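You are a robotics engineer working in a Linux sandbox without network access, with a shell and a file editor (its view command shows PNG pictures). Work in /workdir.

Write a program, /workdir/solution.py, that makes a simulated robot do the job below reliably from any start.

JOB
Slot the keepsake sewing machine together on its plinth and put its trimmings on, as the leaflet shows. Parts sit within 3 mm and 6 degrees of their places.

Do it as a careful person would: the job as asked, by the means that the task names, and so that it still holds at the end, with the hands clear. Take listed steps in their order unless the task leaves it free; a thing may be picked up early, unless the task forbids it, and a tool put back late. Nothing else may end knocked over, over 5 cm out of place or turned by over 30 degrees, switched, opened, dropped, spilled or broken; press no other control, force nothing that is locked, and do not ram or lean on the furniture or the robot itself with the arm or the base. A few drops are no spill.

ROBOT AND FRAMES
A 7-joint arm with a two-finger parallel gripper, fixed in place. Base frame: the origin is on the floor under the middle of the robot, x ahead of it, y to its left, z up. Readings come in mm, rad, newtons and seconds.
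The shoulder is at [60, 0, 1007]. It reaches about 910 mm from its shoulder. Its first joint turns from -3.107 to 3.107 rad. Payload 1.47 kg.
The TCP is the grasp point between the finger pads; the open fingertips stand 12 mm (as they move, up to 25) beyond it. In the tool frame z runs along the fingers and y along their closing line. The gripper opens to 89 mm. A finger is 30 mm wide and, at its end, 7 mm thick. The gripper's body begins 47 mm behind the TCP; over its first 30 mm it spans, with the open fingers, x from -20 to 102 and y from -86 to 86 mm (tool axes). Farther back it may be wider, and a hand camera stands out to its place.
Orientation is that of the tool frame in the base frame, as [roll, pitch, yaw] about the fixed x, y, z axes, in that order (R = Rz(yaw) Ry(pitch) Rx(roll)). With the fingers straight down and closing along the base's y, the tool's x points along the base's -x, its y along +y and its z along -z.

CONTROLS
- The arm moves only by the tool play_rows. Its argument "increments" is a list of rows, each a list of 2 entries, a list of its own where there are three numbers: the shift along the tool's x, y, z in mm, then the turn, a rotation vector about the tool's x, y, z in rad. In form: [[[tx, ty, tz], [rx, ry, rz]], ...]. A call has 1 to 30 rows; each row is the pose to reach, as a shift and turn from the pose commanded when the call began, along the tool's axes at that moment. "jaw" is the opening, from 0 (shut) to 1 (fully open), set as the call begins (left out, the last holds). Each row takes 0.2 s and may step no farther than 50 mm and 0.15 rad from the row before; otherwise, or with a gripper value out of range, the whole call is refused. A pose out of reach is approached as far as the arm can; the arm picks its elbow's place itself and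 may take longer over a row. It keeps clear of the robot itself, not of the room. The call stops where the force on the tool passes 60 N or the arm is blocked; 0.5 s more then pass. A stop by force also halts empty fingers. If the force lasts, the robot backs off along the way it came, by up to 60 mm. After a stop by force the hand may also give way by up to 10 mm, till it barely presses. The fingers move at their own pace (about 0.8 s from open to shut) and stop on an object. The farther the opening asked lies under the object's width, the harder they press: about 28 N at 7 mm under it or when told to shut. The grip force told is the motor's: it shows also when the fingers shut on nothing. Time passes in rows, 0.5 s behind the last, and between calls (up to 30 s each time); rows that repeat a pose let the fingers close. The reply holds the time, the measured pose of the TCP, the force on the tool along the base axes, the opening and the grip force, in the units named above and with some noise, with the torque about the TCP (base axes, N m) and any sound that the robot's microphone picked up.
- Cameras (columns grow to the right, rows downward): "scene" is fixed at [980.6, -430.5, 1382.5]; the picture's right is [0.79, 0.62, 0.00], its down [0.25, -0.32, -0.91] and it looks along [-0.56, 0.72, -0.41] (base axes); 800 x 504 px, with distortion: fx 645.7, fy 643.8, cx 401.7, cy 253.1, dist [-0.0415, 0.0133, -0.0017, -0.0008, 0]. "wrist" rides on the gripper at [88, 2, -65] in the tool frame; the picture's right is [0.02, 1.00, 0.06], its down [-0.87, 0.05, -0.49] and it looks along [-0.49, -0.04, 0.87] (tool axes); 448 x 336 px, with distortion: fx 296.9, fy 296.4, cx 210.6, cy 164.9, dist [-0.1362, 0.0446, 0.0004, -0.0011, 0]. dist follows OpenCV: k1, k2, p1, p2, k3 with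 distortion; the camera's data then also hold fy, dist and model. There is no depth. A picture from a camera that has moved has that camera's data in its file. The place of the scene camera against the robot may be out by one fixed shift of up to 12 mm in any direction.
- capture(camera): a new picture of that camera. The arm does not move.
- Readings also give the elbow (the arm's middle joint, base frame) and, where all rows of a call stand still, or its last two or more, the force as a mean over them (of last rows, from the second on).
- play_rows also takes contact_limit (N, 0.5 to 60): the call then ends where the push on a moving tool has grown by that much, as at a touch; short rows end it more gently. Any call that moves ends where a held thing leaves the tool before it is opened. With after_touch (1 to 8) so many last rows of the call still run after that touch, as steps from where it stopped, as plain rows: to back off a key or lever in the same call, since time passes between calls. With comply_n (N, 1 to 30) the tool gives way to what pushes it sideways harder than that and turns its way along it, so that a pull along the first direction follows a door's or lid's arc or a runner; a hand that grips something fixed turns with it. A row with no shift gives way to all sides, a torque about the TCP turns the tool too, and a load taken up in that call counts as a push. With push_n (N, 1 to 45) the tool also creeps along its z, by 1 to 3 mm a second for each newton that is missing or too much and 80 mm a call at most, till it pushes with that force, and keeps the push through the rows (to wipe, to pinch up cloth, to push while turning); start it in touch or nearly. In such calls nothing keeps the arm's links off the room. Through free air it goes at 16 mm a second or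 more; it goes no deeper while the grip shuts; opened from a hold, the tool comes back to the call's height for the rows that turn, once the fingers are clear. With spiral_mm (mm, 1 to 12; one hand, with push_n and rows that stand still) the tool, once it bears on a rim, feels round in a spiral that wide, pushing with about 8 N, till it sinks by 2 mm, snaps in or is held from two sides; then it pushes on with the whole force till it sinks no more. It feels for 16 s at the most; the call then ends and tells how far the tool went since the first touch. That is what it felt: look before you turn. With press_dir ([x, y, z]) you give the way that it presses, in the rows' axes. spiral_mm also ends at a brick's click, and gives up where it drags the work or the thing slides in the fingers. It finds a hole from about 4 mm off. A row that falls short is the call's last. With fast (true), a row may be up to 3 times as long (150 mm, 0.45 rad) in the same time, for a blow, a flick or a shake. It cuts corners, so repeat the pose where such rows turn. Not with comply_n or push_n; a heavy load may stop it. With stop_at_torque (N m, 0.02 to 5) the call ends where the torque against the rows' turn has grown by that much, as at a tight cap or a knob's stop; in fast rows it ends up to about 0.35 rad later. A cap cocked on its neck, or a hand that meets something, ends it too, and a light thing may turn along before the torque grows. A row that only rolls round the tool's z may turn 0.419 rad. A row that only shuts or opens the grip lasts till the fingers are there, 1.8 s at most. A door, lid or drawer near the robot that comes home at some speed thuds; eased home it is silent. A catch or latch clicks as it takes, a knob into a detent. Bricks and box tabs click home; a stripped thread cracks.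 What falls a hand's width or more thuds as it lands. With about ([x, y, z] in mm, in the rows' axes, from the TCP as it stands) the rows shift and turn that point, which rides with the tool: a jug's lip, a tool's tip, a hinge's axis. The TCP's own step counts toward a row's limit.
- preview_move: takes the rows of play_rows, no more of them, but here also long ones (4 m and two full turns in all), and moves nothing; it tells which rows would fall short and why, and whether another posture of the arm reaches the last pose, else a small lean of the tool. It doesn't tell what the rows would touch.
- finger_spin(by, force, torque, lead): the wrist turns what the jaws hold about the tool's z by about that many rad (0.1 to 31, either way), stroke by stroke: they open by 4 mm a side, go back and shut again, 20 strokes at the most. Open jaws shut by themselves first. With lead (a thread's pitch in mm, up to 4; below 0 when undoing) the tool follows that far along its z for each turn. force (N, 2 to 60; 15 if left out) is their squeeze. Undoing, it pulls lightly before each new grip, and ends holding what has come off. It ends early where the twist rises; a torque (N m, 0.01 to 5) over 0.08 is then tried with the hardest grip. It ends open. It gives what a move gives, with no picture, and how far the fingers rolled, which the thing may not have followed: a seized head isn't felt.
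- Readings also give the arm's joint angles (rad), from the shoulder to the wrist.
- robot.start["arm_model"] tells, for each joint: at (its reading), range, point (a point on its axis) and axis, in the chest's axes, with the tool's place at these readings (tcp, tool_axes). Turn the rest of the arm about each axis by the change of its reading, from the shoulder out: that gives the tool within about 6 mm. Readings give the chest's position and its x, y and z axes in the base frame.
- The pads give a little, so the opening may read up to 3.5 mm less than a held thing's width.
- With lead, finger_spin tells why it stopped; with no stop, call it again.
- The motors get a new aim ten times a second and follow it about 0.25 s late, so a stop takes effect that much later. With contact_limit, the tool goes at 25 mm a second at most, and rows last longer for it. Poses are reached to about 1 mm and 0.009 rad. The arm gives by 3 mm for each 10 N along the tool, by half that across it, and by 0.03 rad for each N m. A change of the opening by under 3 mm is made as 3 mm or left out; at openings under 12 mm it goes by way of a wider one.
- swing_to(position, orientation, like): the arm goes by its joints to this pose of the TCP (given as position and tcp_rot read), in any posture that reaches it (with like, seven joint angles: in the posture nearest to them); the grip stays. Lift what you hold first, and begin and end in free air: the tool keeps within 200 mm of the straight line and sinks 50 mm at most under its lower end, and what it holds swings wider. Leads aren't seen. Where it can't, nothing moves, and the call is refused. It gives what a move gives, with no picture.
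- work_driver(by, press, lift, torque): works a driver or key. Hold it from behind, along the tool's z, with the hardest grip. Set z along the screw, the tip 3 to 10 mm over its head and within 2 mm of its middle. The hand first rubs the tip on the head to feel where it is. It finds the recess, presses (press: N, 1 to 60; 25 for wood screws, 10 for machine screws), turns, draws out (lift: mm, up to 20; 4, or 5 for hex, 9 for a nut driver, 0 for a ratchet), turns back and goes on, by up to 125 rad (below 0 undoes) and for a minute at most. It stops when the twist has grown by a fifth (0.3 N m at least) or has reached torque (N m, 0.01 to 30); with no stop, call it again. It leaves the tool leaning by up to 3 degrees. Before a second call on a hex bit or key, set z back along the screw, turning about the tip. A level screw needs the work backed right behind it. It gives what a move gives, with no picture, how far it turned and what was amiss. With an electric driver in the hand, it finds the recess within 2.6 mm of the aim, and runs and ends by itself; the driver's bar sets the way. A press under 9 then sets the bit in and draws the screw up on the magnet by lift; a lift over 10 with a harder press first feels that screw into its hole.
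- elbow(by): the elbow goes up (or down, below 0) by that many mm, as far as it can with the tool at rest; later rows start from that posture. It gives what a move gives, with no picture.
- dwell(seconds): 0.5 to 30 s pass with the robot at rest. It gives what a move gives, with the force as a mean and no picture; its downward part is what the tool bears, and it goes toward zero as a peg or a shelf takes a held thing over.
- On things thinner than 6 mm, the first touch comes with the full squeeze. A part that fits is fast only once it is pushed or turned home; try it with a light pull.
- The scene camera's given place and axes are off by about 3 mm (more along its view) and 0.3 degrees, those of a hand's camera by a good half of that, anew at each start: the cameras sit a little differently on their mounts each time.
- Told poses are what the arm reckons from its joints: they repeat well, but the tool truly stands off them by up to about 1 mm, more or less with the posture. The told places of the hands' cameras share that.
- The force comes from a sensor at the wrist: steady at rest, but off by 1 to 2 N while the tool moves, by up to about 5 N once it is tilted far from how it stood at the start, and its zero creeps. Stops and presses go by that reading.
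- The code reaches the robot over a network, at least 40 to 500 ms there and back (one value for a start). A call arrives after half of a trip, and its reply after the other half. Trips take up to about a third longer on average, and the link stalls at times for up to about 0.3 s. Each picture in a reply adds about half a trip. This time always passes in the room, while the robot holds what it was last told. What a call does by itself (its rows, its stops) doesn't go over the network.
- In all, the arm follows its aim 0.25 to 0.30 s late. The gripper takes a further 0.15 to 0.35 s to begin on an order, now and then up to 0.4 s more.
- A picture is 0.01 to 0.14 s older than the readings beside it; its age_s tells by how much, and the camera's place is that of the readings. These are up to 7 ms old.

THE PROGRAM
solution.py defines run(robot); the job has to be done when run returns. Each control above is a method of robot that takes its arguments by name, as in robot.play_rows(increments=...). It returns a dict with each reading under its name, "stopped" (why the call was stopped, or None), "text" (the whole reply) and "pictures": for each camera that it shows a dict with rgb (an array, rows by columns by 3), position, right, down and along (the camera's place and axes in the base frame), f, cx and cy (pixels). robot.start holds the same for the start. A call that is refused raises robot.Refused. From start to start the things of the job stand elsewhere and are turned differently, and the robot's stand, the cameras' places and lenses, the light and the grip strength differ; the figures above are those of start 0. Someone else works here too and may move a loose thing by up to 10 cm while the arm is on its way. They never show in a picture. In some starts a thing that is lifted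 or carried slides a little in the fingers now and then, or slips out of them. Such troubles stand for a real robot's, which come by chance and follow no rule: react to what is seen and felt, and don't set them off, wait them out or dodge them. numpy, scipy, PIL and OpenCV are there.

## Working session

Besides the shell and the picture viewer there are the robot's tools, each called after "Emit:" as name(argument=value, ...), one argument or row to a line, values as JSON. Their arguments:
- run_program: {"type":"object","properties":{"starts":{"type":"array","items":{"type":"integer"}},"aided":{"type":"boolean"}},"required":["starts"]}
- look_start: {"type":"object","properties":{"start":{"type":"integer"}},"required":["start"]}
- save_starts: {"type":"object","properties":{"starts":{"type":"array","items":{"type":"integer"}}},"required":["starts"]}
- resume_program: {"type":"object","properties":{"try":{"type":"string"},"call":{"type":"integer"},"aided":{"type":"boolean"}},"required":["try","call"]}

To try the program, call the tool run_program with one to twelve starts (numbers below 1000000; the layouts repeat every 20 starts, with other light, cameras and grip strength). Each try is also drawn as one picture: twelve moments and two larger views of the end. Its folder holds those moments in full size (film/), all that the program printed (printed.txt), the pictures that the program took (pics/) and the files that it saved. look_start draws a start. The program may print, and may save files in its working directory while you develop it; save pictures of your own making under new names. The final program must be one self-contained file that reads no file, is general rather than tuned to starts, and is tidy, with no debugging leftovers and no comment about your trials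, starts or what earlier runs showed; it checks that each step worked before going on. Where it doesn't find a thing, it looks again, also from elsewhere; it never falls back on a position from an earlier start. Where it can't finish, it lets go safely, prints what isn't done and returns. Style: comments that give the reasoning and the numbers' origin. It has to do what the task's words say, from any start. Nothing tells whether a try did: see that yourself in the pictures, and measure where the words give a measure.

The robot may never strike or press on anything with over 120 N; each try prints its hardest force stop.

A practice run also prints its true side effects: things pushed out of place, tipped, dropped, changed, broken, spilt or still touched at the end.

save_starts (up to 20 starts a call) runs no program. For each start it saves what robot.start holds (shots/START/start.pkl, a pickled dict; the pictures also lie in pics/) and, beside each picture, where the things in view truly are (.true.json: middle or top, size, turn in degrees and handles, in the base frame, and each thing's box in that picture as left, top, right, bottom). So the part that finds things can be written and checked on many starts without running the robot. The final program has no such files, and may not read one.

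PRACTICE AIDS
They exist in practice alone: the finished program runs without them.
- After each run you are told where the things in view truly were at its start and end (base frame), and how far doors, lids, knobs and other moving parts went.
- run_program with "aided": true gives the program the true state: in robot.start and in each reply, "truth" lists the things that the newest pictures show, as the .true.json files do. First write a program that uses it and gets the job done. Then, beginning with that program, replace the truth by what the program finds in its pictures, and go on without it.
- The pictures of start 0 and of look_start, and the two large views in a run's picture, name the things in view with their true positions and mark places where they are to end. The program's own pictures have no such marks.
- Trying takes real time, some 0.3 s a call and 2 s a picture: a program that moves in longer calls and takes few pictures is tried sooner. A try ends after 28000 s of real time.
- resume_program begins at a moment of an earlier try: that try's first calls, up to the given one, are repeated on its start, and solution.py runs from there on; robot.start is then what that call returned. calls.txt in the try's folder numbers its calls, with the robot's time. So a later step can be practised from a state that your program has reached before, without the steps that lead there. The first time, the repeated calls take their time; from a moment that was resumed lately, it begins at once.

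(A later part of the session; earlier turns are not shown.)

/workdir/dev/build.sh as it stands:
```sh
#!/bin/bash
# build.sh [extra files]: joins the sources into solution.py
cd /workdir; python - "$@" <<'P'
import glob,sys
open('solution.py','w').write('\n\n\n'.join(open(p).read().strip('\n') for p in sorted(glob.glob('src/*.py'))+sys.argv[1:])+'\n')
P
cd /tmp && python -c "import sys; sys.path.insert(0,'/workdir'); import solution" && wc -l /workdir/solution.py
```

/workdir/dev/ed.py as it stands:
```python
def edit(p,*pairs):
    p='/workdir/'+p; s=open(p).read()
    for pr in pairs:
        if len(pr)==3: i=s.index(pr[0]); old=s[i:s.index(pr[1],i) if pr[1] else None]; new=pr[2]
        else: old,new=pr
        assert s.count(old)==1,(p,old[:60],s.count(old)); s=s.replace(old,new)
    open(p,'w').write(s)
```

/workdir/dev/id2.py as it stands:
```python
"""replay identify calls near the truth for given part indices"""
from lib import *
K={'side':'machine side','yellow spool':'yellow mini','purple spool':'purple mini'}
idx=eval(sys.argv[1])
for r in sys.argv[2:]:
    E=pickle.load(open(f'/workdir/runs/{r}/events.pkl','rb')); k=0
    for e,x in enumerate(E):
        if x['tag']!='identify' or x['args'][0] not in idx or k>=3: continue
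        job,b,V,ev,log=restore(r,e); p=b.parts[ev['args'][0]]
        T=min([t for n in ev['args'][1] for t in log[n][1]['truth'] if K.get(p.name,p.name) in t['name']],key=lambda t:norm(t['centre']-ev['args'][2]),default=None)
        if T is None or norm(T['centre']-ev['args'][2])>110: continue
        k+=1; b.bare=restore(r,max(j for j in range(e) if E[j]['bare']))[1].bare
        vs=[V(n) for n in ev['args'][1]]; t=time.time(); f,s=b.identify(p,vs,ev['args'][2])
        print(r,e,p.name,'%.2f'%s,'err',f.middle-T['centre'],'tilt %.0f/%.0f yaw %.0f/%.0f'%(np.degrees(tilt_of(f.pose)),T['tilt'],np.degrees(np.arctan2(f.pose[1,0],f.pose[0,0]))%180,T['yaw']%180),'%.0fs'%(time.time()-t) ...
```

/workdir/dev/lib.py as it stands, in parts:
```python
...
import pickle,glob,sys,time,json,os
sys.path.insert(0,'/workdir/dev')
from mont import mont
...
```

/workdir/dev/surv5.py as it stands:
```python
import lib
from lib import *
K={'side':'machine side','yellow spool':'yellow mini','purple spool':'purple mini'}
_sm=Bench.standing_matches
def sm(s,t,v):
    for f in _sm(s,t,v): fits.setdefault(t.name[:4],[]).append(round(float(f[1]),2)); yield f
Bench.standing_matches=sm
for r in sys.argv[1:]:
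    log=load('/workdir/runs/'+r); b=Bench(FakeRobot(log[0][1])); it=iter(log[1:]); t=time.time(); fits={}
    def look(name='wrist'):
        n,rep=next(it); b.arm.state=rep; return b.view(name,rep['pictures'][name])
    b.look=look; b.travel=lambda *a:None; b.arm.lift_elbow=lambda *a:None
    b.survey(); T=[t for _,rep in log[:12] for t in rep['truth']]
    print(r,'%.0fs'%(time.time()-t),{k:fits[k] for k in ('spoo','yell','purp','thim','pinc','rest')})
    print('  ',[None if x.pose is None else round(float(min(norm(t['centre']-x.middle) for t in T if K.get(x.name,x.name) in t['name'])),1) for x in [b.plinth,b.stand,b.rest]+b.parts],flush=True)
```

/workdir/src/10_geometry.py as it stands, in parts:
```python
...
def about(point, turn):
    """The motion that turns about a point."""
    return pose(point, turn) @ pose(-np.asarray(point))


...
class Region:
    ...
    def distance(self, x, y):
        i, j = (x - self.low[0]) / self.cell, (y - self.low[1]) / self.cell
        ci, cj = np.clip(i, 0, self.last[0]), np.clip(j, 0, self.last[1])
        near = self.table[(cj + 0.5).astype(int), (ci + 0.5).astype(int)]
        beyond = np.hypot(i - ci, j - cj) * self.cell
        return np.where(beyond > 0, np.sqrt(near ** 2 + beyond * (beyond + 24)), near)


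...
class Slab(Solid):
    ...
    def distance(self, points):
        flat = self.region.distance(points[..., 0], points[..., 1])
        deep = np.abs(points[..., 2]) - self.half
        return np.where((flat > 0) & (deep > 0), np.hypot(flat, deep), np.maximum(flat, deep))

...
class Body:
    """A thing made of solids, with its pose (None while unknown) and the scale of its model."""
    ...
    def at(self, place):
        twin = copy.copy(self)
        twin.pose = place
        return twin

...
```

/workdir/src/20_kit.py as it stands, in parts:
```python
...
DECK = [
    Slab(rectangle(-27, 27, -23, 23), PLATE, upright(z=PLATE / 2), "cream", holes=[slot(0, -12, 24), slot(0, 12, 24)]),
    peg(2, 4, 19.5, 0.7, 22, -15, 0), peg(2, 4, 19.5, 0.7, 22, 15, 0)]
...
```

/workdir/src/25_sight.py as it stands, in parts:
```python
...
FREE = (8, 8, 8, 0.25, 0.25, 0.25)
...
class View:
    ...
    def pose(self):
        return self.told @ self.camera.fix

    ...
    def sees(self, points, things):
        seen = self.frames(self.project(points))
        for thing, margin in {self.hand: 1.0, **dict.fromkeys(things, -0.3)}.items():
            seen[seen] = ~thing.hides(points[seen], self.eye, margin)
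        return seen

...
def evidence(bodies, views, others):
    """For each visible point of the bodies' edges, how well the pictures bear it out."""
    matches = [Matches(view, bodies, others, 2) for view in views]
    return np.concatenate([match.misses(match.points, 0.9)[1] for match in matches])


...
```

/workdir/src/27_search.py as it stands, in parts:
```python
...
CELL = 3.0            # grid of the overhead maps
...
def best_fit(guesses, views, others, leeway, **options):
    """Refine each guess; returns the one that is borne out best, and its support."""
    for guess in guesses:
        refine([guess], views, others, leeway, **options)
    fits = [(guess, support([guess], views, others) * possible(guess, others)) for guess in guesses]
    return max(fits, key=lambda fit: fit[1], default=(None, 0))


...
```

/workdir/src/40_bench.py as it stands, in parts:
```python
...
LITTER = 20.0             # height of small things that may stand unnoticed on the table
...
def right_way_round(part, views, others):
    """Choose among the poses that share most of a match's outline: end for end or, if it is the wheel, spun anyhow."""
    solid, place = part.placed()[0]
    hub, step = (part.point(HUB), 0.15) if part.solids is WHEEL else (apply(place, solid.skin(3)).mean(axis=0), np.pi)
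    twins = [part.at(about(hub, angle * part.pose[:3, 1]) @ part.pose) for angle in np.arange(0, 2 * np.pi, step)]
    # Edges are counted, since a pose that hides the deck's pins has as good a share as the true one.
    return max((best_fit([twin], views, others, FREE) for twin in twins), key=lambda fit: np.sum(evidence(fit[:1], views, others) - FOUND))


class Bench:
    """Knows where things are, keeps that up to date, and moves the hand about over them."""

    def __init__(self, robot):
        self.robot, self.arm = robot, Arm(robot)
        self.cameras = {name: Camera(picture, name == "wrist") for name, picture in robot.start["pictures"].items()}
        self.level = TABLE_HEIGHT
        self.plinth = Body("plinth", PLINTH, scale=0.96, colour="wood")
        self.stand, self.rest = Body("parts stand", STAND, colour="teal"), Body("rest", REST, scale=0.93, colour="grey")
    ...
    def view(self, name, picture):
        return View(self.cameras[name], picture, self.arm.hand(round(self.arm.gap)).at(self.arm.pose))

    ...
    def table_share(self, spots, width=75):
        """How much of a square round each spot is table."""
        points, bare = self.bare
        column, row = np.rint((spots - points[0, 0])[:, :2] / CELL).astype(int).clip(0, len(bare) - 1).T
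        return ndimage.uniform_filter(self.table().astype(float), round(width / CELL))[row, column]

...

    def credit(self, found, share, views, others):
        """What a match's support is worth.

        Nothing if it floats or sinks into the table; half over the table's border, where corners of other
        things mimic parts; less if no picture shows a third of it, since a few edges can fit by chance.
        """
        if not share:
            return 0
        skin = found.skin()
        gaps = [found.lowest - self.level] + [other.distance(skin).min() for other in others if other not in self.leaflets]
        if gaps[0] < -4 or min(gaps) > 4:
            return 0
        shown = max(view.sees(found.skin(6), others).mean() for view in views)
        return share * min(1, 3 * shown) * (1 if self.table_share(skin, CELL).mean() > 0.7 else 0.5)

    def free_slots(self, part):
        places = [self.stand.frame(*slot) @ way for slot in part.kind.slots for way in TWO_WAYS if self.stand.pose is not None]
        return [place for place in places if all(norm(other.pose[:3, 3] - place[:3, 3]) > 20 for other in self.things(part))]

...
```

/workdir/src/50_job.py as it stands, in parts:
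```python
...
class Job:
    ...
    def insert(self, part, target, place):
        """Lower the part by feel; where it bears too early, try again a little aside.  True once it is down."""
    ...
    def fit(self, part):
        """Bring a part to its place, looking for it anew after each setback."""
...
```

View /workdir/pics/m.png

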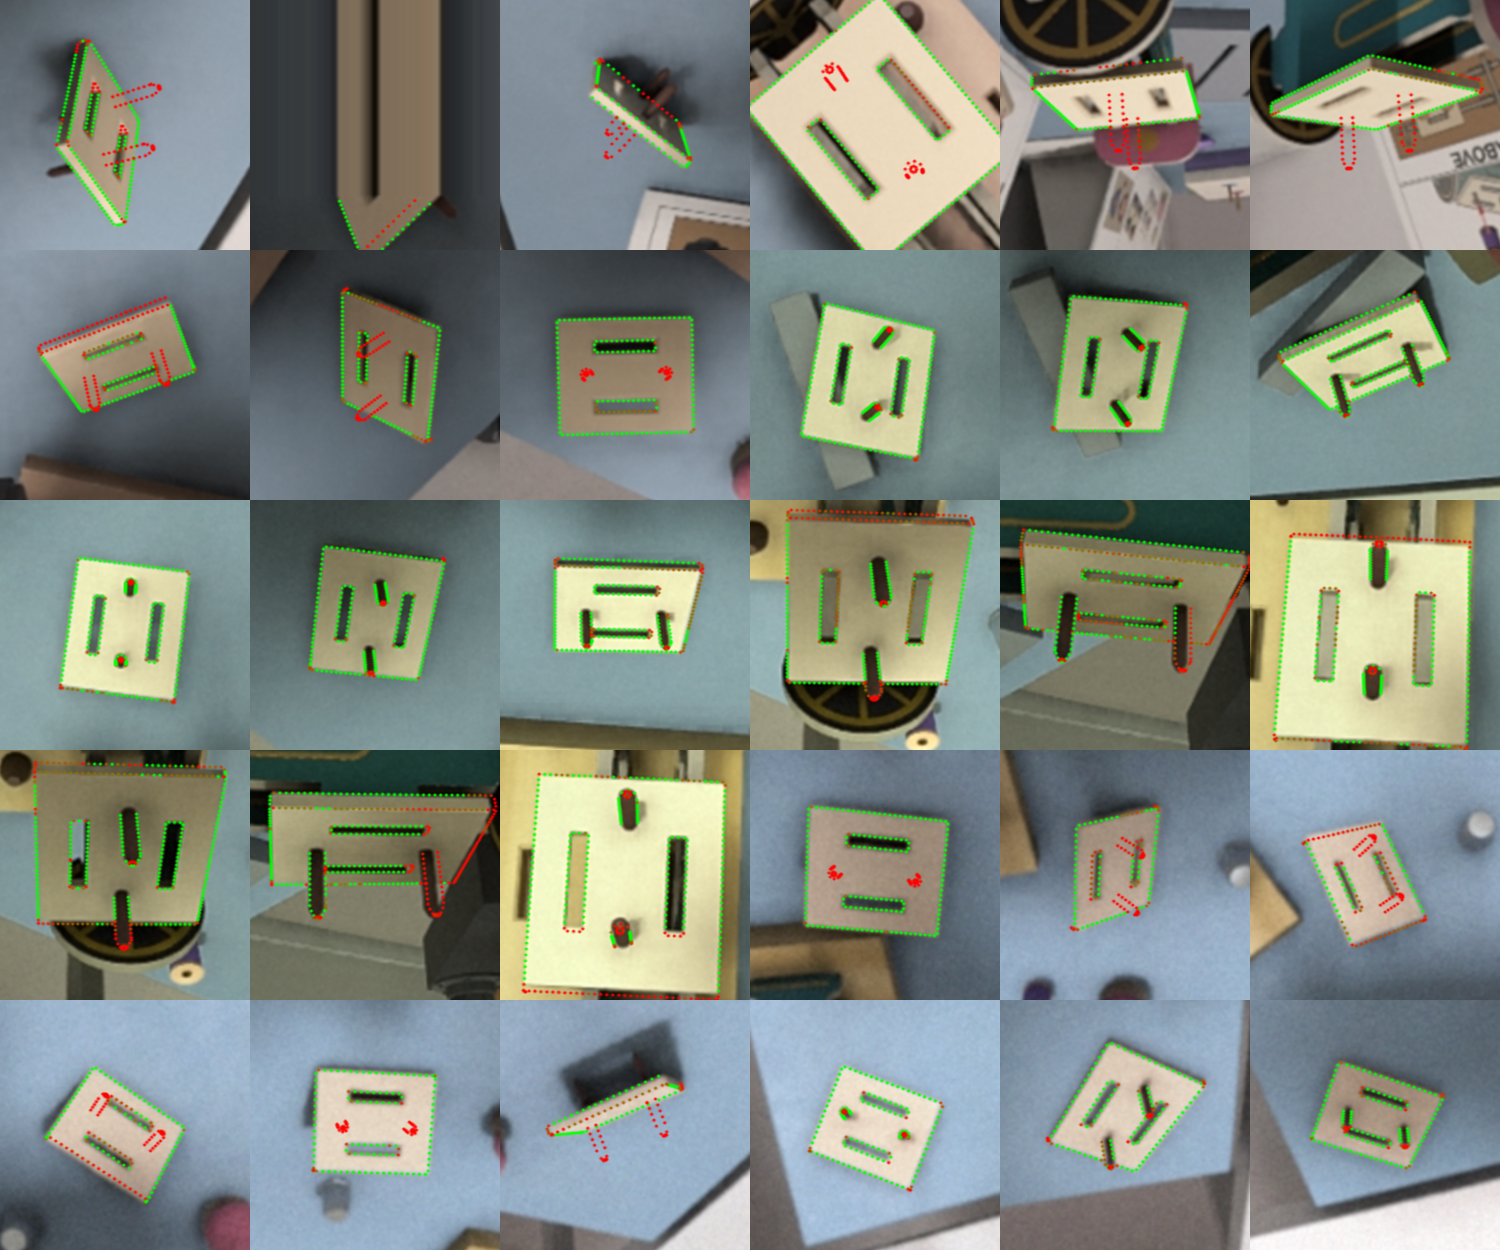

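```bash
cd /workdir/dev && cat > /tmp/e.py <<'E'
import sys; sys.path.insert(0,'/workdir/dev')
from ed import edit
edit('src/40_bench.py',
('''    twins = [part.at(about(hub''','''class Bench:''','''    fits = [best_fit([part.at(about(hub, angle * part.pose[:3, 1]) @ part.pose)], views, others, FREE) for angle in np.arange(0, 2 * np.pi, step)]
    if part.solids is DECK:       # a pose that hides its pins loses no support, so they are asked alone
        return max(fits, key=lambda fit: np.sum(evidence([Body("pins", DECK[1:], fit[0].pose, part.scale)], views, [fit[0], *others]) - 0.15))
    return max(fits, key=lambda fit: fit[1])


'''),
('''        Nothing if it floats or sinks into the table; half over the table's border, where corners of other
        things mimic parts; less if no picture shows a third of it, since a few edges can fit by chance.
''','''        Nothing if it floats or sinks into the table; less if no picture shows a third of it, since a few edges
        can fit by chance; half for a small round part over the table's border, where corners of other things mimic it.
'''),
("(1 if self.table_share(skin, CELL).mean() > 0.7 else 0.5)","(0.5 if found.round and self.table_share(skin, CELL).mean() < 0.7 else 1)"))
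E
python /tmp/e.py; timeout 570 python id2.py "[4]" 020_start82 020_start94 020_start105; sleep 400; grep -v "^0" o0.txt; grep -c "^0" o0.txt
```

```text
020_start82 54 spool deck 0.55 err [-0.77 -0.27 -0.86] tilt 122/122 yaw 17/17 19s
020_start82 112 spool deck 0.66 err [ 0.04  0.15 -0.64] tilt 180/180 yaw 146/146 20s
020_start82 126 spool deck 0.69 err [-0.09 -0.66 -1.92] tilt 145/141 yaw 0/0 2s
020_start94 172 spool deck 0.73 err [-0.65 -0.31 -0.47] tilt 16/16 yaw 75/75 2s
020_start94 223 spool deck 0.72 err [-0.18 -0.43  0.22] tilt 1/0 yaw 95/95 2s
020_start94 247 spool deck 0.52 err [-0.98 -0.49 -0.64] tilt 5/5 yaw 88/88 20s
020_start105 68 spool deck 0.59 err [-0.57 -0.9  -1.84] tilt 145/141 yaw 64/64 2s
020_start105 80 spool deck 0.59 err [-0.23  0.14 -0.41] tilt 141/141 yaw 1/1 2s
020_start105 90 spool deck 0.63 err [ 0.05 -0.41  0.31] tilt 0/0 yaw 179/179 2s
   [1.1, 1.0, 1.7, 1.8, 1.6, 1.6, 1.8, 1.1, 1.1, 1.2, 1.5, 1.6, 0.9]
   [0.7, 1.3, 3.2, 0.4, 0.7, 1.4, 0.8, 0.5, 0.7, 0.5, 1.1, 1.0, 0.9]
   [2.5, 3.1, 2.9, 2.9, 2.4, 2.8, 2.2, 2.2, 2.5, 2.2, 2.7, 2.7, 2.4]
   [1.5, 1.2, 1.2, 1.0, 1.0, 0.7, 1.0, 0.8, 1.2, 1.0, 1.1, 0.5, 1.3]
   [2.3, 1.8, 2.2, 1.4, 1.3, 2.0, 2.2, 2.0, 2.1, 2.1, 1.6, 1.4, 1.5]
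   [1.3, 1.1, 1.2, 1.5, 1.4, 1.0, 1.4, 1.2, 1.2, 1.0, 1.8, 0.8, 1.5]
   [2.1, 1.5, 2.1, 0.9, 1.0, 1.8, 1.8, 1.9, 1.8, 1.8, 1.6, 1.6, 1.2]
   [1.2, 1.0, 1.6, 1.7, 1.5, 1.5, 1.4, 1.4, 0.9, 1.3, 1.2, 0.9, 1.1]
   [1.1, 1.0, 308.2, 0.3, 0.5, 0.4, 0.8, None, 1.1, 1.0, 0.7, 0.7, 1.2]
   [1.7, 1.2, 1.3, 1.3, 1.3, 2.2, 2.2, 1.3, 1.3, 1.2, 0.9, 0.9, 1.4]
   [0.6, 0.6, 0.4, 1.0, 0.7, 0.8, 1.8, 0.5, 0.4, 0.3, 1.0, 0.7, 1.1]
   [0.8, 0.7, 0.7, 0.4, 0.5, 0.7, 0.9, 0.7, 0.8, 0.9, 0.7, 0.1, 0.2]
   [1.6, 1.5, 7.6, 1.2, 1.2, 1.1, 1.2, 1.5, 1.7, 1.7, 1.2, 1.0, 1.7]
   [1.3, 1.6, 1.7, 1.2, 1.2, 2.3, 1.9, 1.2, 1.2, 1.1, 2.3, 1.7, 1.8]
   [1.1, 0.9, 1.4, 0.6, 0.7, 1.5, 1.7, 0.9, 0.8, 0.9, 1.4, 0.6, 0.9]
   [1.3, 1.1, 1.2, 0.9, 1.2, 0.7, 0.7, 1.4, 1.4, 1.2, 0.6, 1.0, 1.2]
   [1.4, 1.3, 1.0, 1.4, 1.6, 1.1, 1.5, 1.2, 1.4, 1.1, 1.8, 0.5, 1.5]
17
```

```bash
cd /workdir/dev && grep -B1 "308.2" o0.txt | cut -c1-700; sed -n 2,15p ../runs/018_start82/dbg.txt 2>/dev/null| cut -c1-100; R=$(grep -B1 "308.2" o0.txt | head -1 | cut -d' ' -f1); grep -A13 survey ../runs/$R/dbg.txt | cut -c1-100
```

```text
018_start81 136s {'spoo': [0.62, 0.09, 0.19, 0.16, 0.12, 0.12, 0.12, 0.14, 0.1, 0.02, 0.12, 0.1, 0.07, 0.09, 0.06, 0.04, 0.08, 0.06, 0.04, 0.62, 0.07, 0.09, 0.03, 0.05, 0.05, 0.19, 0.12, 0.14, 0.12], 'yell': [0.63], 'purp': [0.07, 0.08, 0.12, 0.08, 0.05, 0.52], 'thim': [0.0, 0.38, 0.0, 0.09, 0.1, 0.0, 0.0, 0.0, 0.05, 0.17, 0.08, 0.0, 0.11, 0.0, 0.14, 0.08, 0.11, 0.02, 0.03, 0.08, 0.07, 0.03, 0.01], 'pinc': [0.5], 'rest': [0.05, 0.11, 0.08, 0.2, 0.02, 0.11, 0.22, 0.03, 0.04, 0.19, 0.1, 0.2, 0.04, 0.04, 0.04, 0.04, 0.01, 0.09, 0.13, 0.16, 0.09]}
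   [1.1, 1.0, 308.2, 0.3, 0.5, 0.4, 0.8, None, 1.1, 1.0, 0.7, 0.7, 1.2]
  [e0 p12] survey level 733.5 scale 0.958 [0.63, 0.62, 0.87, 0.45, 0.51, 0.52, 0.55, 0.41, 0.62, 0.6
      plinth err[-0.5  0.  -1. ] t0/0 
      parts stand err[ 0.4  0.5 -0.8] t0/0 
      rest err[ 0.5  1.  -0.3] t0/0 
      side err[ 0.1 -0.3  0.1] t0/0 
      side err[-0.1  0.4  0.2] t0/0 
      head plate err[ 0.3 -0.  -0.3] t0/0 
      hand wheel err[ 0.1  0.3 -0.7] t0/0 
      spool deck err[ 0.1  1.  -1.2] t1/0 
      yellow spool err[ 0.3  0.5 -0.9] t0/0 
      purple spool err[-0.4  0.1 -0.9] t0/0 
      thimble err[-0.3  0.5 -0.4] t0/0 
      pincushion err[ 0.6  0.2 -0.3] t0/0 
      heart sign err[ 0.3  0.7 -0.9] t0/0 (328s)
```

```bash
cd /workdir/dev && pkill -f surv5; cat > /tmp/e.py <<'E'
import sys; sys.path.insert(0,'/workdir/dev')
from ed import edit
edit('src/40_bench.py',
('''    def credit(self''','''    def free_slots''','''    def credit(self, found, share, views, others):
        """What a match's support is worth, given where it lies."""
        if not share:
            return 0
        skin, height = found.skin(), found.lowest - self.level
        gap = min([height] + [other.distance(skin).min() for other in others if other not in self.leaflets])
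        if height < -4 or gap > 4:       # it is sunk or it floats, unless something unnoticed bears it
            share *= 0.7 * (0 < height < LITTER)
        if found.round and self.table_share(skin, CELL).mean() < 0.7:       # beyond the table, corners of other things mimic small parts
            share *= 0.5
        shown = max(view.sees(found.skin(6), others).mean() for view in views)
        return share * min(1, 3 * shown)       # a few edges can fit by chance

'''))
E
python /tmp/e.py; (nohup python surv5.py $(cd ../runs; ls -d 018_start81 018_start84 017_start40 025_* 020_* 018_start9[78]) > o0.txt 2>&1 &) ; (nohup python id2.py "[2,3,5,6,7,8,9]" $(cd ../runs; ls -d 020_* 017_start5[59] 017_start6* 017_start40 018_start85) > o1.txt 2>&1 &) ; sleep 570; grep -v "^0" o0.txt; cat o1.txt
```

```text
   [1.1, 1.0, 1.7, 1.8, 1.6, 1.6, 1.8, 1.1, 1.1, 1.2, 1.5, 1.6, 0.9]
   [1.1, 1.0, 1.1, 0.3, 0.5, 0.4, 0.8, 1.5, 1.1, 1.0, 0.7, 0.7, 1.2]
   [0.6, 0.6, 0.4, 1.0, 0.7, 0.8, 1.8, 0.5, 0.4, 0.3, 1.0, 0.7, 1.1]
   [1.4, 1.3, 1.1, 1.7, 1.6, 1.9, 1.8, 1.4, 1.3, 1.3, 1.9, 1.0, 1.0]
   [1.5, 0.5, 1.2, 1.0, 0.4, 1.2, 1.4, 0.8, 1.5, 1.6, 1.0, 1.6, 1.0]
   [2.0, 1.9, 1.8, 1.5, 1.8, 1.2, 1.1, 1.7, 1.7, 1.5, 1.8, 0.9, 1.4]
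   [1.3, 1.3, 1.7, 0.4, 0.6, 1.0, 1.5, 1.3, 1.3, 1.1, 0.6, 1.0, 0.8]
   [1.6, 1.4, 1.7, 0.9, 1.0, 1.1, 1.1, 1.3, 1.3, 1.3, 1.3, 0.7, 1.6]
   [2.1, 1.9, 1.9, 1.2, 1.2, 1.6, 1.9, 2.3, 2.0, 2.0, 1.6, 1.9, 2.0]
Traceback (most recent call last):
  File "/workdir/dev/surv5.py", line 9, in <module>
    log=load('/workdir/runs/'+r); b=Bench(FakeRobot(log[0][1])); it=iter(log[1:]); t=time.time(); fits={}
  File "/workdir/dev/lib.py", line 8, in load
    def load(r): return pickle.load(open(r+'/log.pkl','rb'))
                                    ~~~~^^^^^^^^^^^^^^^^^^^
FileNotFoundError: [Errno 2] No such file or directory: '/workdir/runs/020_start91/log.pkl'
017_start40 70 head plate 0.60 err [ 0.53 -0.25 -0.07] tilt 0/0 yaw 111/111 1s
017_start40 94 hand wheel 0.52 err [ 0.07 -0.81 -0.7 ] tilt 90/90 yaw 152/152 4s
017_start40 103 hand wheel 0.55 err [ 0.36 -0.32 -1.35] tilt 89/90 yaw 23/23 3s
017_start55 81 hand wheel 0.55 err [-0.19  0.01 -0.3 ] tilt 0/0 yaw 140/140 4s
017_start55 148 yellow spool 0.44 err [-0.69 -0.36 -0.41] tilt 91/90 yaw 26/17 11s
017_start55 178 thimble 0.41 err [0.17 0.6  0.2 ] tilt 89/90 yaw 57/33 10s
017_start59 56 head plate 0.65 err [-0.36  0.65 -0.73] tilt 91/90 yaw 113/113 3s
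017_start59 114 thimble 0.34 err [-0.08 -0.15 -2.22] tilt 3/0 yaw 29/116 9s
017_start59 133 pincushion 0.64 err [ 0.08 -0.05 -1.42] tilt 5/0 yaw 175/142 1s
017_start62 93 purple spool 0.36 err [ 0.06 -0.21  0.07] tilt 90/90 yaw 169/171 10s
017_start62 104 purple spool 0.51 err [ 0.16  0.59 -0.27] tilt 174/0 yaw 1/0 1s
017_start62 132 pincushion 0.37 err [ 0.49  0.5  -0.4 ] tilt 87/86 yaw 41/140 14s
017_start63 86 yellow spool 0.63 err [-0.53 -0.46 -0.87] tilt 1/0 yaw 9/177 1s
017_start63 107 purple spool 0.51 err [-0.34 -0.84 -0.99] tilt 160/23 yaw 147/89 6s
017_start64 42 hand wheel 0.54 err [ 0.07  0.27 -0.7 ] tilt 1/0 yaw 2/2 4s
017_start64 57 hand wheel 0.54 err [ 0.35  0.72 -0.06] tilt 1/0 yaw 1/1 4s
017_start64 88 yellow spool 0.34 err [ 0.48 -0.18  0.41] tilt 88/90 yaw 82/132 11s
017_start65 113 head plate 0.39 err [-0.18 -1.07 -1.14] tilt 0/0 yaw 141/142 17s
017_start65 169 thimble 0.31 err [  95.41 -111.89    1.26] tilt 147/90 yaw 6/94 8s
017_start65 170 thimble 0.37 err [ 0.16 -0.22 -0.37] tilt 89/90 yaw 0/94 10s
018_start85 52 head plate 0.76 err [-0.32 -0.26  0.62] tilt 90/90 yaw 136/136 4s
018_start85 68 head plate 0.51 err [ 0.11 -0.31 -0.71] tilt 68/68 yaw 41/40 1s
018_start85 79 head plate 0.55 err [0.98 1.14 0.  ] tilt 90/90 yaw 67/67 1s
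020_start104 60 hand wheel 0.54 err [ 1.14 -1.45 -0.02] tilt 112/112 yaw 45/46 4s
020_start104 111 hand wheel 0.61 err [ 0.73 -1.63 -1.25] tilt 86/90 yaw 66/66 3s
020_start104 162 hand wheel 0.60 err [ 0.23 -1.45  0.  ] tilt 90/90 yaw 98/98 3s
020_start105 34 head plate 0.49 err [ 0.31 -0.7   0.04] tilt 1/1 yaw 155/155 1s
020_start105 112 yellow spool 0.29 err [ 0.09  0.23 -1.04] tilt 91/90 yaw 101/87 12s
020_start105 113 yellow spool 0.37 err [ 0.54 -0.58  0.13] tilt 90/90 yaw 89/87 10s
020_start82 199 heart sign 0.78 err [-0.15 -0.32 -0.28] tilt 90/90 yaw 68/68 1s
020_start87 59 hand wheel 0.59 err [-0.13  0.49 -0.59] tilt 90/90 yaw 166/166 4s
020_start87 76 hand wheel 0.59 err [-0.24  0.41 -0.63] tilt 89/90 yaw 167/166 4s
020_start87 127 hand wheel 0.59 err [-0.34  0.24 -0.53] tilt 90/90 yaw 61/61 4s
Traceback (most recent call last):
  File "/workdir/dev/id2.py", line 6, in <module>
    E=pickle.load(open(f'/workdir/runs/{r}/events.pkl','rb')); k=0
                  ~~~~^^^^^^^^^^^^^^^^^^^^^^^^^^^^^^^^^^^^^^
FileNotFoundError: [Errno 2] No such file or directory: '/workdir/runs/020_start91/events.pkl'
```

```bash
cd /workdir && pkill -f surv5; dev/build.sh dev/harness.py; df -h /workdir | tail -1
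```

```text
1969 /workdir/solution.py
/dev/vda        252G   12G   70G  15% /
```

Emit:
run_program(
  starts=[114,115,116,117,118,119,126,128],
  aided=true,
)

```text
start 114: the program ran to its end; ended at 478 s after 330 calls; force stops 0; side effects: none; picture: runs/026_start114/film.png
truly, at the start (base frame, mm): slotted plinth middle [491.0, 361.0, 758.0], turned -93.0 degrees; machine side middle [317.0, 558.0, 798.0], turned -31.0 degrees; machine side middle [292.0, 517.0, 798.0], turned -31.0 degrees; pink head plate middle [223.0, 498.0, 769.0], turned 149.0 degrees; hand wheel middle [295.0, 455.0, 772.0], turned 149.0 degrees; heart sign middle [233.0, 432.0, 769.0], turned 149.0 degrees; spool deck middle [619.0, 326.0, 763.0], turned 73.0 degrees; yellow miniature spool middle [367.0, 306.0, 755.0], turned 75.0 degrees; purple miniature spool middle [540.0, 177.0, 755.0], turned 18.0 degrees; pink pincushion middle [372.0, 449.0, 758.0], turned -125.0 degrees; silver thimble middle [578.0, 243.0, 755.0], turned -146.0 degrees; grey parts stand middle [272.0, 497.0, 752.0], turned -31.0 degrees; small cream petal ring middle [80.0, 550.0, 753.0], turned 35.0 degrees; keepsake leaflet middle [549.0, 573.0, 897.0], turned -34.0 degrees; grey rest middle [594.0, 325.0, 750.0], turned -77.0 degrees; leaf spray middle [160.0, 653.0, 751.0], turned -34.0 degrees
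truly, at the end (base frame, mm): slotted plinth middle [492.0, 362.0, 758.0], turned -93.0 degrees; machine side middle [493.0, 356.0, 798.0], turned -93.0 degrees; machine side middle [517.0, 354.0, 798.0], turned -93.0 degrees; pink head plate middle [508.0, 406.0, 837.0], turned 177.0 degrees; hand wheel middle [502.0, 297.0, 830.0], turned 177.0 degrees; heart sign middle [459.0, 364.0, 769.0], turned -93.0 degrees; spool deck middle [504.0, 340.0, 850.0], turned 87.0 degrees; yellow miniature spool middle [505.0, 354.0, 854.0], turned 44.0 degrees; purple miniature spool middle [503.0, 326.0, 854.0], turned -8.0 degrees; pink pincushion middle [468.0, 422.0, 773.0], turned -137.0 degrees; silver thimble middle [461.0, 306.0, 770.0], turned 106.0 degrees; grey parts stand middle [272.0, 497.0, 752.0], turned -31.0 degrees; small cream petal ring middle [80.0, 550.0, 753.0], turned 35.0 degrees; keepsake leaflet middle [549.0, 573.0, 897.0], turned -34.0 degrees; grey rest middle [593.0, 325.0, 750.0], turned -77.0 degrees; leaf spray middle [160.0, 653.0, 751.0], turned -34.0 degrees

start 115: the program ran to its end; ended at 537 s after 339 calls; force stops 0; side effects: none; picture: runs/026_start115/film.png
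truly, at the start (base frame, mm): slotted plinth middle [281.0, 342.0, 752.0], turned -128.0 degrees; machine side middle [129.0, 558.0, 790.0], turned -42.0 degrees; machine side middle [97.0, 523.0, 790.0], turned -42.0 degrees; pink head plate middle [88.0, 464.0, 763.0], turned 138.0 degrees; hand wheel middle [28.0, 519.0, 765.0], turned -42.0 degrees; heart sign middle [25.0, 454.0, 763.0], turned 138.0 degrees; spool deck middle [510.0, 208.0, 749.0], turned 86.0 degrees; yellow miniature spool middle [447.0, 172.0, 749.0], turned -78.0 degrees; purple miniature spool middle [356.0, 177.0, 749.0], turned 113.0 degrees; pink pincushion middle [369.0, 218.0, 752.0], turned -116.0 degrees; silver thimble middle [395.0, 153.0, 749.0], turned -95.0 degrees; keepsake leaflet middle [419.0, 529.0, 876.0], turned -39.0 degrees; grey rest middle [463.0, 321.0, 747.0], turned -70.0 degrees; grey parts stand middle [74.0, 508.0, 747.0], turned -42.0 degrees
truly, at the end (base frame, mm): slotted plinth middle [284.0, 346.0, 752.0], turned -129.0 degrees; machine side middle [281.0, 340.0, 790.0], turned -129.0 degrees; machine side middle [299.0, 326.0, 790.0], turned -129.0 degrees; pink head plate middle [321.0, 372.0, 829.0], turned 141.0 degrees; hand wheel middle [255.0, 289.0, 822.0], turned -39.0 degrees; heart sign middle [259.0, 366.0, 763.0], turned -129.0 degrees; spool deck middle [281.0, 322.0, 842.0], turned 51.0 degrees; yellow miniature spool middle [290.0, 333.0, 846.0], turned -137.0 degrees; purple miniature spool middle [272.0, 311.0, 846.0], turned 57.0 degrees; pink pincushion middle [298.0, 407.0, 767.0], turned -180.0 degrees; silver thimble middle [228.0, 319.0, 764.0], turned -170.0 degrees; keepsake leaflet middle [419.0, 529.0, 876.0], turned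 -39.0 degrees; grey rest middle [463.0, 321.0, 747.0], turned -70.0 degrees; grey parts stand middle [74.0, 508.0, 747.0], turned -42.0 degrees

start 116: the program ran to its end; ended at 1162 s after 734 calls; force stops 2, the hardest at 77 N; side effects: none; picture: runs/026_start116/film.png
truly, at the start (base frame, mm): slotted plinth middle [583.0, 380.0, 763.0], turned -53.0 degrees; machine side middle [464.0, 567.0, 801.0], turned -43.0 degrees; machine side middle [432.0, 533.0, 801.0], turned -43.0 degrees; pink head plate middle [422.0, 475.0, 773.0], turned 137.0 degrees; hand wheel middle [364.0, 529.0, 776.0], turned 137.0 degrees; heart sign middle [360.0, 465.0, 774.0], turned 137.0 degrees; spool deck middle [529.0, 230.0, 760.0], turned 63.0 degrees; yellow miniature spool middle [429.0, 390.0, 760.0], turned -141.0 degrees; purple miniature spool middle [575.0, 188.0, 760.0], turned -63.0 degrees; pink pincushion middle [618.0, 170.0, 762.0], turned -40.0 degrees; silver thimble middle [750.0, 217.0, 760.0], turned -111.0 degrees; grey rest middle [747.0, 296.0, 755.0], turned -59.0 degrees
truly, at the end (base frame, mm): slotted plinth middle [511.0, 350.0, 763.0], turned -63.0 degrees; machine side middle [517.0, 346.0, 801.0], turned -63.0 degrees; machine side middle [537.0, 357.0, 801.0], turned -63.0 degrees; pink head plate middle [505.0, 396.0, 839.0], turned -153.0 degrees; hand wheel middle [554.0, 302.0, 832.0], turned -153.0 degrees; heart sign middle [360.0, 465.0, 774.0], turned 137.0 degrees; spool deck middle [667.0, 247.0, 760.0], turned -125.0 degrees; yellow miniature spool middle [429.0, 390.0, 760.0], turned -141.0 degrees; purple miniature spool middle [575.0, 188.0, 760.0], turned -63.0 degrees; pink pincushion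 middle [618.0, 170.0, 762.0], turned -40.0 degrees; silver thimble middle [750.0, 217.0, 760.0], turned -111.0 degrees; grey rest middle [747.0, 296.0, 755.0], turned -59.0 degrees
Looking again: the spool deck is not where it was.
Looking again: stopped in row 9: the force on the tool passed its limit at 73 N (the readings are from after the stop); the commanded pose is now the measured one.
Looking again: stopped in row 9: the force on the tool passed its limit at 77 N (the readings are from after the stop); the commanded pose is now the measured one.
Stopped: the spool deck could not be put in its place.  Not done: spool deck, yellow spool, purple spool, thimble, pincushion, heart sign.

start 117: the program ran to its end; ended at 1213 s after 713 calls; force stops 0; side effects: none; picture: runs/026_start117/film.png
truly, at the start (base frame, mm): slotted plinth middle [463.0, 457.0, 753.0], turned 131.0 degrees; machine side middle [293.0, 627.0, 793.0], turned -48.0 degrees; machine side middle [257.0, 594.0, 793.0], turned -48.0 degrees; pink head plate middle [185.0, 596.0, 764.0], turned 132.0 degrees; hand wheel middle [241.0, 534.0, 767.0], turned 132.0 degrees; heart sign middle [175.0, 530.0, 764.0], turned 132.0 degrees; spool deck middle [536.0, 185.0, 750.0], turned -168.0 degrees; yellow miniature spool middle [463.0, 265.0, 750.0], turned 103.0 degrees; purple miniature spool middle [382.0, 383.0, 750.0], turned -136.0 degrees; pink pincushion middle [489.0, 323.0, 752.0], turned -99.0 degrees; silver thimble middle [325.0, 422.0, 750.0], turned -141.0 degrees; grey rest middle [574.0, 334.0, 745.0], turned -28.0 degrees; keepsake leaflet middle [453.0, 682.0, 883.0], turned -42.0 degrees; grey parts stand middle [232.0, 581.0, 747.0],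 turned -48.0 degrees
truly, at the end (base frame, mm): slotted plinth middle [464.0, 457.0, 753.0], turned 131.0 degrees; machine side middle [458.0, 461.0, 793.0], turned 131.0 degrees; machine side middle [440.0, 446.0, 793.0], turned 131.0 degrees; pink head plate middle [483.0, 414.0, 832.0], turned 41.0 degrees; hand wheel middle [411.0, 497.0, 825.0], turned -139.0 degrees; heart sign middle [175.0, 530.0, 764.0], turned 132.0 degrees; spool deck middle [545.0, 271.0, 750.0], turned 135.0 degrees; yellow miniature spool middle [463.0, 265.0, 750.0], turned 103.0 degrees; purple miniature spool middle [382.0, 383.0, 750.0], turned -136.0 degrees; pink pincushion middle [489.0, 323.0, 752.0], turned -99.0 degrees; silver thimble middle [325.0, 422.0, 750.0], turned -141.0 degrees; keepsake leaflet middle [453.0, 682.0, 883.0], turned -42.0 degrees; grey rest middle [574.0, 334.0, 745.0], turned -28.0 degrees; grey parts stand middle [232.0, 581.0, 747.0], turned -48.0 degrees
Stopped: the spool deck could not be put in its place.  Not done: spool deck, yellow spool, purple spool, thimble, pincushion, heart sign.

start 118: the program ran to its end; ended at 689 s after 339 calls; force stops 0; side effects: none; picture: runs/026_start118/film.png
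truly, at the start (base frame, mm): slotted plinth middle [262.0, 580.0, 762.0], turned -126.0 degrees; machine side middle [131.0, 726.0, 801.0], turned -29.0 degrees; machine side middle [108.0, 684.0, 801.0], turned -29.0 degrees; pink head plate middle [40.0, 663.0, 773.0], turned 151.0 degrees; hand wheel middle [112.0, 623.0, 776.0], turned 151.0 degrees; heart sign middle [51.0, 598.0, 773.0], turned 151.0 degrees; spool deck middle [409.0, 381.0, 759.0], turned -35.0 degrees; yellow miniature spool middle [309.0, 482.0, 759.0], turned -9.0 degrees; purple miniature spool middle [430.0, 469.0, 759.0], turned 152.0 degrees; pink pincushion middle [340.0, 398.0, 761.0], turned 159.0 degrees; silver thimble middle [425.0, 573.0, 759.0], turned -93.0 degrees; grey rest middle [511.0, 495.0, 757.0], turned -51.0 degrees; keepsake leaflet middle [395.0, 726.0, 894.0], turned -30.0 degrees; grey parts stand middle [88.0, 664.0, 756.0], turned -29.0 degrees
truly, at the end (base frame, mm): slotted plinth middle [261.0, 578.0, 762.0], turned -125.0 degrees; machine side middle [259.0, 571.0, 801.0], turned -125.0 degrees; machine side middle [278.0, 558.0, 801.0], turned -125.0 degrees; pink head plate middle [298.0, 606.0, 840.0], turned 146.0 degrees; hand wheel middle [236.0, 517.0, 833.0], turned 146.0 degrees; heart sign middle [234.0, 596.0, 773.0], turned -125.0 degrees; spool deck middle [260.0, 552.0, 854.0], turned 56.0 degrees; yellow miniature spool middle [269.0, 564.0, 857.0], turned -22.0 degrees; purple miniature spool middle [252.0, 541.0, 857.0], turned 110.0 degrees; pink pincushion middle [272.0, 641.0, 777.0], turned 151.0 degrees; silver thimble middle [207.0, 546.0, 774.0], turned -159.0 degrees; grey rest middle [511.0, 495.0, 757.0], turned -51.0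 degrees; keepsake leaflet middle [395.0, 726.0, 894.0], turned -30.0 degrees; grey parts stand middle [89.0, 664.0, 756.0], turned -29.0 degrees

start 119: the program ran to its end; ended at 2004 s after 1557 calls; force stops 0; side effects: none; picture: runs/026_start119/film.png
truly, at the start (base frame, mm): slotted plinth middle [450.0, 397.0, 752.0], turned -43.0 degrees; machine side middle [379.0, 564.0, 791.0], turned -49.0 degrees; machine side middle [343.0, 533.0, 791.0], turned -49.0 degrees; pink head plate middle [327.0, 475.0, 763.0], turned -49.0 degrees; hand wheel middle [274.0, 537.0, 765.0], turned -49.0 degrees; heart sign middle [263.0, 472.0, 763.0], turned 131.0 degrees; spool deck middle [418.0, 280.0, 749.0], turned 99.0 degrees; yellow miniature spool middle [458.0, 178.0, 749.0], turned -51.0 degrees; purple miniature spool middle [602.0, 333.0, 749.0], turned -90.0 degrees; pink pincushion middle [542.0, 155.0, 752.0], turned 46.0 degrees; silver thimble middle [521.0, 297.0, 749.0], turned 143.0 degrees; grey parts stand middle [319.0, 520.0, 747.0], turned -49.0 degrees; small cream petal ring middle [181.0, 639.0, 747.0], turned 16.0 degrees; large red petal ring middle [130.0, 707.0, 747.0], turned -30.0 degrees; leaf spray middle [291.0, 709.0, 745.0], turned -53.0 degrees; small purple petal ring middle [211.0, 774.0, 747.0], turned -7.0 degrees
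truly, at the end (base frame, mm): slotted plinth middle [438.0, 408.0, 752.0], turned -39.0 degrees; machine side middle [444.0, 406.0, 791.0], turned -39.0 degrees; machine side middle [459.0, 423.0, 791.0], turned -39.0 degrees; pink head plate middle [413.0, 446.0, 829.0], turned 51.0 degrees; hand wheel middle [495.0, 379.0, 822.0], turned 51.0 degrees; heart sign middle [504.0, 233.0, 741.0], turned -112.0 degrees; spool deck middle [462.0, 406.0, 842.0], turned 141.0 degrees; yellow miniature spool middle [451.0, 415.0, 846.0], turned -2.0 degrees; purple miniature spool middle [473.0, 397.0, 846.0], turned -112.0 degrees; pink pincushion middle [377.0, 424.0, 767.0], turned 20.0 degrees; silver thimble middle [466.0, 352.0, 764.0], turned 147.0 degrees; grey parts stand middle [316.0, 534.0, 747.0], turned -53.0 degrees; small cream petal ring middle [181.0, 639.0, 747.0], turned 16.0 degrees; large red petal ring middle [130.0, 707.0, 747.0], turned -30.0 degrees; leaf spray middle [291.0, 709.0, 745.0], turned -53.0 degrees; small purple petal ring middle [211.0, 774.0, 747.0], turned -7.0 degrees
Looking again: stopped in row 11: the held thing left the tool; the commanded pose is now the measured one.
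Stopped: the heart sign could not be put in its place.  Not done: heart sign.

start 126: the program ran to its end; ended at 1111 s after 733 calls; force stops 0; side effects: none; picture: runs/026_start126/film.png
truly, at the start (base frame, mm): slotted plinth middle [487.0, 507.0, 761.0], turned -53.0 degrees; machine side middle [375.0, 675.0, 800.0], turned -31.0 degrees; machine side middle [350.0, 633.0, 800.0], turned -31.0 degrees; pink head plate middle [281.0, 615.0, 771.0], turned 149.0 degrees; hand wheel middle [353.0, 572.0, 774.0], turned 149.0 degrees; heart sign middle [291.0, 548.0, 772.0], turned 149.0 degrees; spool deck middle [431.0, 340.0, 758.0], turned 34.0 degrees; yellow miniature spool middle [538.0, 408.0, 758.0], turned 25.0 degrees; purple miniature spool middle [524.0, 304.0, 758.0], turned -47.0 degrees; pink pincushion middle [384.0, 396.0, 760.0], turned -38.0 degrees; silver thimble middle [596.0, 254.0, 757.0], turned -94.0 degrees; grey parts stand middle [330.0, 613.0, 755.0], turned -31.0 degrees
truly, at the end (base frame, mm): slotted plinth middle [483.0, 509.0, 761.0], turned -52.0 degrees; machine side middle [489.0, 505.0, 800.0], turned -52.0 degrees; machine side middle [507.0, 519.0, 800.0], turned -52.0 degrees; pink head plate middle [466.0, 552.0, 839.0], turned -142.0 degrees; hand wheel middle [534.0, 467.0, 832.0], turned -142.0 degrees; heart sign middle [291.0, 548.0, 772.0], turned 149.0 degrees; spool deck middle [532.0, 230.0, 758.0], turned 135.0 degrees; yellow miniature spool middle [538.0, 408.0, 758.0], turned 25.0 degrees; purple miniature spool middle [524.0, 304.0, 758.0], turned -47.0 degrees; pink pincushion middle [384.0, 396.0, 760.0], turned -38.0 degrees; silver thimble middle [596.0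, 254.0, 757.0], turned -94.0 degrees; grey parts stand middle [330.0, 613.0, 755.0], turned -31.0 degrees
Stopped: the spool deck could not be put in its place.  Not done: spool deck, yellow spool, purple spool, thimble, pincushion, heart sign.

start 128: the program ran to its end; ended at 1062 s after 714 calls; force stops 0; side effects: none; picture: runs/026_start128/film.png
truly, at the start (base frame, mm): slotted plinth middle [552.0, 349.0, 749.0], turned -53.0 degrees; machine side middle [484.0, 532.0, 789.0], turned -65.0 degrees; machine side middle [440.0, 511.0, 789.0], turned -65.0 degrees; pink head plate middle [371.0, 535.0, 760.0], turned 115.0 degrees; hand wheel middle [407.0, 458.0, 763.0], turned 115.0 degrees; heart sign middle [343.0, 473.0, 761.0], turned 115.0 degrees; spool deck middle [704.0, 150.0, 746.0], turned 159.0 degrees; yellow miniature spool middle [648.0, 105.0, 746.0], turned -46.0 degrees; purple miniature spool middle [842.0, 262.0, 746.0], turned 131.0 degrees; pink pincushion middle [509.0, 186.0, 749.0], turned 8.0 degrees; silver thimble middle [409.0, 309.0, 746.0], turned 2.0 degrees; grey rest middle [745.0, 221.0, 743.0], turned -45.0 degrees
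truly, at the end (base frame, mm): slotted plinth middle [551.0, 349.0, 749.0], turned -53.0 degrees; machine side middle [557.0, 344.0, 789.0], turned -53.0 degrees; machine side middle [576.0, 358.0, 789.0], turned -53.0 degrees; pink head plate middle [535.0, 393.0, 829.0], turned -143.0 degrees; hand wheel middle [602.0, 305.0, 822.0], turned 37.0 degrees; heart sign middle [342.0, 473.0, 761.0], turned 115.0 degrees; spool deck middle [583.0, 145.0, 746.0], turned -45.0 degrees; yellow miniature spool middle [648.0, 105.0, 746.0], turned -46.0 degrees; purple miniature spool middle [842.0, 262.0, 746.0], turned 131.0 degrees; pink pincushion middle [509.0, 186.0, 749.0], turned 8.0 degrees; silver thimble middle [409.0, 309.0, 746.0], turned 2.0 degrees; grey rest middle [745.0, 221.0, 743.0], turned -45.0 degrees
Stopped: the spool deck could not be put in its place.  Not done: spool deck, yellow spool, purple spool, thimble, pincushion, heart sign.
```

```bash
cd /workdir; for r in 117 128; do awk '/^== spool deck/{n=1} n' runs/026_start$r/dbg.txt | head -24 | cut -c1-150; echo; done
```

```text
== spool deck t=284 real=364 [ 0.9  0.5  0.1  1.5 -0.   1.1  0.3]
  [e37 p44] transfer spool deck -> plinth cost 0.0 w33 open43 lean 0.00 room 4.0
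  [e39 p46] track spool deck True 0.65 err[ 0.6 -0.3 -1.3] t0/0
  [e38 p46] pick gap 32.7 (12s)
  [e40 p48] check_hold  [0.5, 0.5] [-0.4 -0.2  0.3 -0.5] err[-0.8 -0.7 -1.7] t0/1
  [e41 p48] track_machine True 0.62 [ 0.  -0.1  0.  -0.1] err[-0.4  0.2 -1.6] t0/0
  [e42 p50] check_hold  [0.56, 0.56] [-0.6 -0.1  0.4 -0. ] err[-0.2 -0.4 -1.8] t0/1
  [e43 p50] track_machine True 0.61 [-0.2 -0.1  0.   0. ] err[-0.5  0.1 -1.6] t0/0
     press -0.1 (0.2, [0, 0, 0])
  SETBACK the arm fell short
  SETBACK the arm fell short
  [e44 p52] check_hold  [0.52, 0.55] [-1.1  0.1  1.1 -1.2] err[-0.5 -0.7 -0.9] t0/1
  [e45 p54] check_hold  [0.54, 0.59] [-0.9  0.   0.8 -1.3] err[-0.2 -0.6 -1.3] t0/1
     press 0.7 (0.7, [0, 0, 0])
  [e47 p57] identify spool deck [544. 271. 753.] 0.75 [0.0, 0.75, 0.75, 0.82] err[-0.3 -0.2 -0.4] t0/0
  [e46 p57] hunt spool deck err[-0.3 -0.2 -2. ] t0/0 (10s)
  [e48 p57] transfer spool deck -> plinth cost 0.0 w33 open43 lean 0.00 room 4.0
  [e50 p59] track spool deck True 0.72 err[-0.6 -0.5 -1.2] t0/0
  [e49 p59] pick gap 32.7 (11s)
  [e51 p61] check_hold  [0.52, 0.52] [-1.1 -0.   0.4 -0.2] err[-0.3  0.1 -1.5] t0/0
  [e52 p61] track_machine True 0.6 [ 0.2 -0.1  0.3  0.1] err[-0.4  0.  -1.2] t0/0
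  [e53 p63] check_hold  [0.56, 0.56] [-0.8  0.1  0.4 -0. ] err[ 0.   0.3 -1.7] t0/0
  [e54 p63] track_machine True 0.59 [ 0.  -0.  -0.3 -0. ] err[-0.3 -0.  -1.5] t0/0
     press 0.1 (0.3, [-1, 1, 0])

== spool deck t=242 real=334 [ 0.4  0.6  0.2  1.4 -0.1  1.1 -0.1]
  [e37 p44] transfer spool deck -> plinth cost 0.0 w33 open43 lean 0.00 room 4.0
  [e39 p46] track spool deck True 0.69 err[-0.7 -0.5 -1.7] t0/0
  [e38 p46] pick gap 32.8 (10s)
  [e40 p48] check_hold  [0.45, 0.45] [-1.6 -0.   1.5 -0.7] err[-0.6 -0.1 -1.3] t0/0
  [e41 p48] track_machine True 0.53 [ 0.  -0.2 -0.  -0.1] err[-0.2 -1.3 -1.6] t0/0
  [e42 p50] check_hold  [0.5, 0.5] [-0.5  0.   0.5  0.1] err[-0.3 -0.8 -1.5] t0/0
  [e43 p50] track_machine True 0.59 [-0.1  0.1 -0.  -0. ] err[-0.3 -1.2 -1.6] t0/0
     press 0.0 (0.1, [0, 0, 1])
  SETBACK the arm fell short
  SETBACK the arm fell short
  [e44 p52] check_hold  [0.44, 0.46] [-0.7 -0.1 -0.1 -0.7] err[-0.6 -0.9 -1.9] t0/1
  [e45 p54] check_hold  [0.52, 0.55] [-0.6 -0.   0.1 -1. ] err[-0.2 -0.9 -1.9] t0/1
     press 0.1 (0.3, [0, 0, 1])
  [e47 p57] identify spool deck [581. 144. 749.] 0.71 [0.08, 0.71, 0.71, 0.76] err[-0.2 -0.7 -0.5] t0/0
  [e46 p57] hunt spool deck err[-0.2 -0.7 -1.8] t0/0 (9s)
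  [e48 p57] transfer spool deck -> plinth cost 0.0 w33 open43 lean 0.00 room 4.0
  [e50 p59] track spool deck True 0.69 err[ 0.4 -0.5 -1.8] t0/0
  [e49 p59] pick gap 32.8 (11s)
  [e51 p61] check_hold  [0.45, 0.45] [-0.9 -0.   0.1  0. ] err[-0.4 -0.4 -2.7] t0/0
  [e52 p61] track_machine True 0.53 [-0.1  0.2  0.3  0.1] err[-0.4 -1.1 -1.3] t0/0
  [e53 p63] check_hold  [0.5, 0.5] [-0.9 -0.1  0.1  0. ] err[-0.1 -0.4 -2.6] t0/0
  [e54 p63] track_machine True 0.6 [ 0.1 -0.1  0.1 -0. ] err[-0.3 -1.1 -1.2] t0/0
     press -1.0 (-1.0, [0, 0, 1])
```

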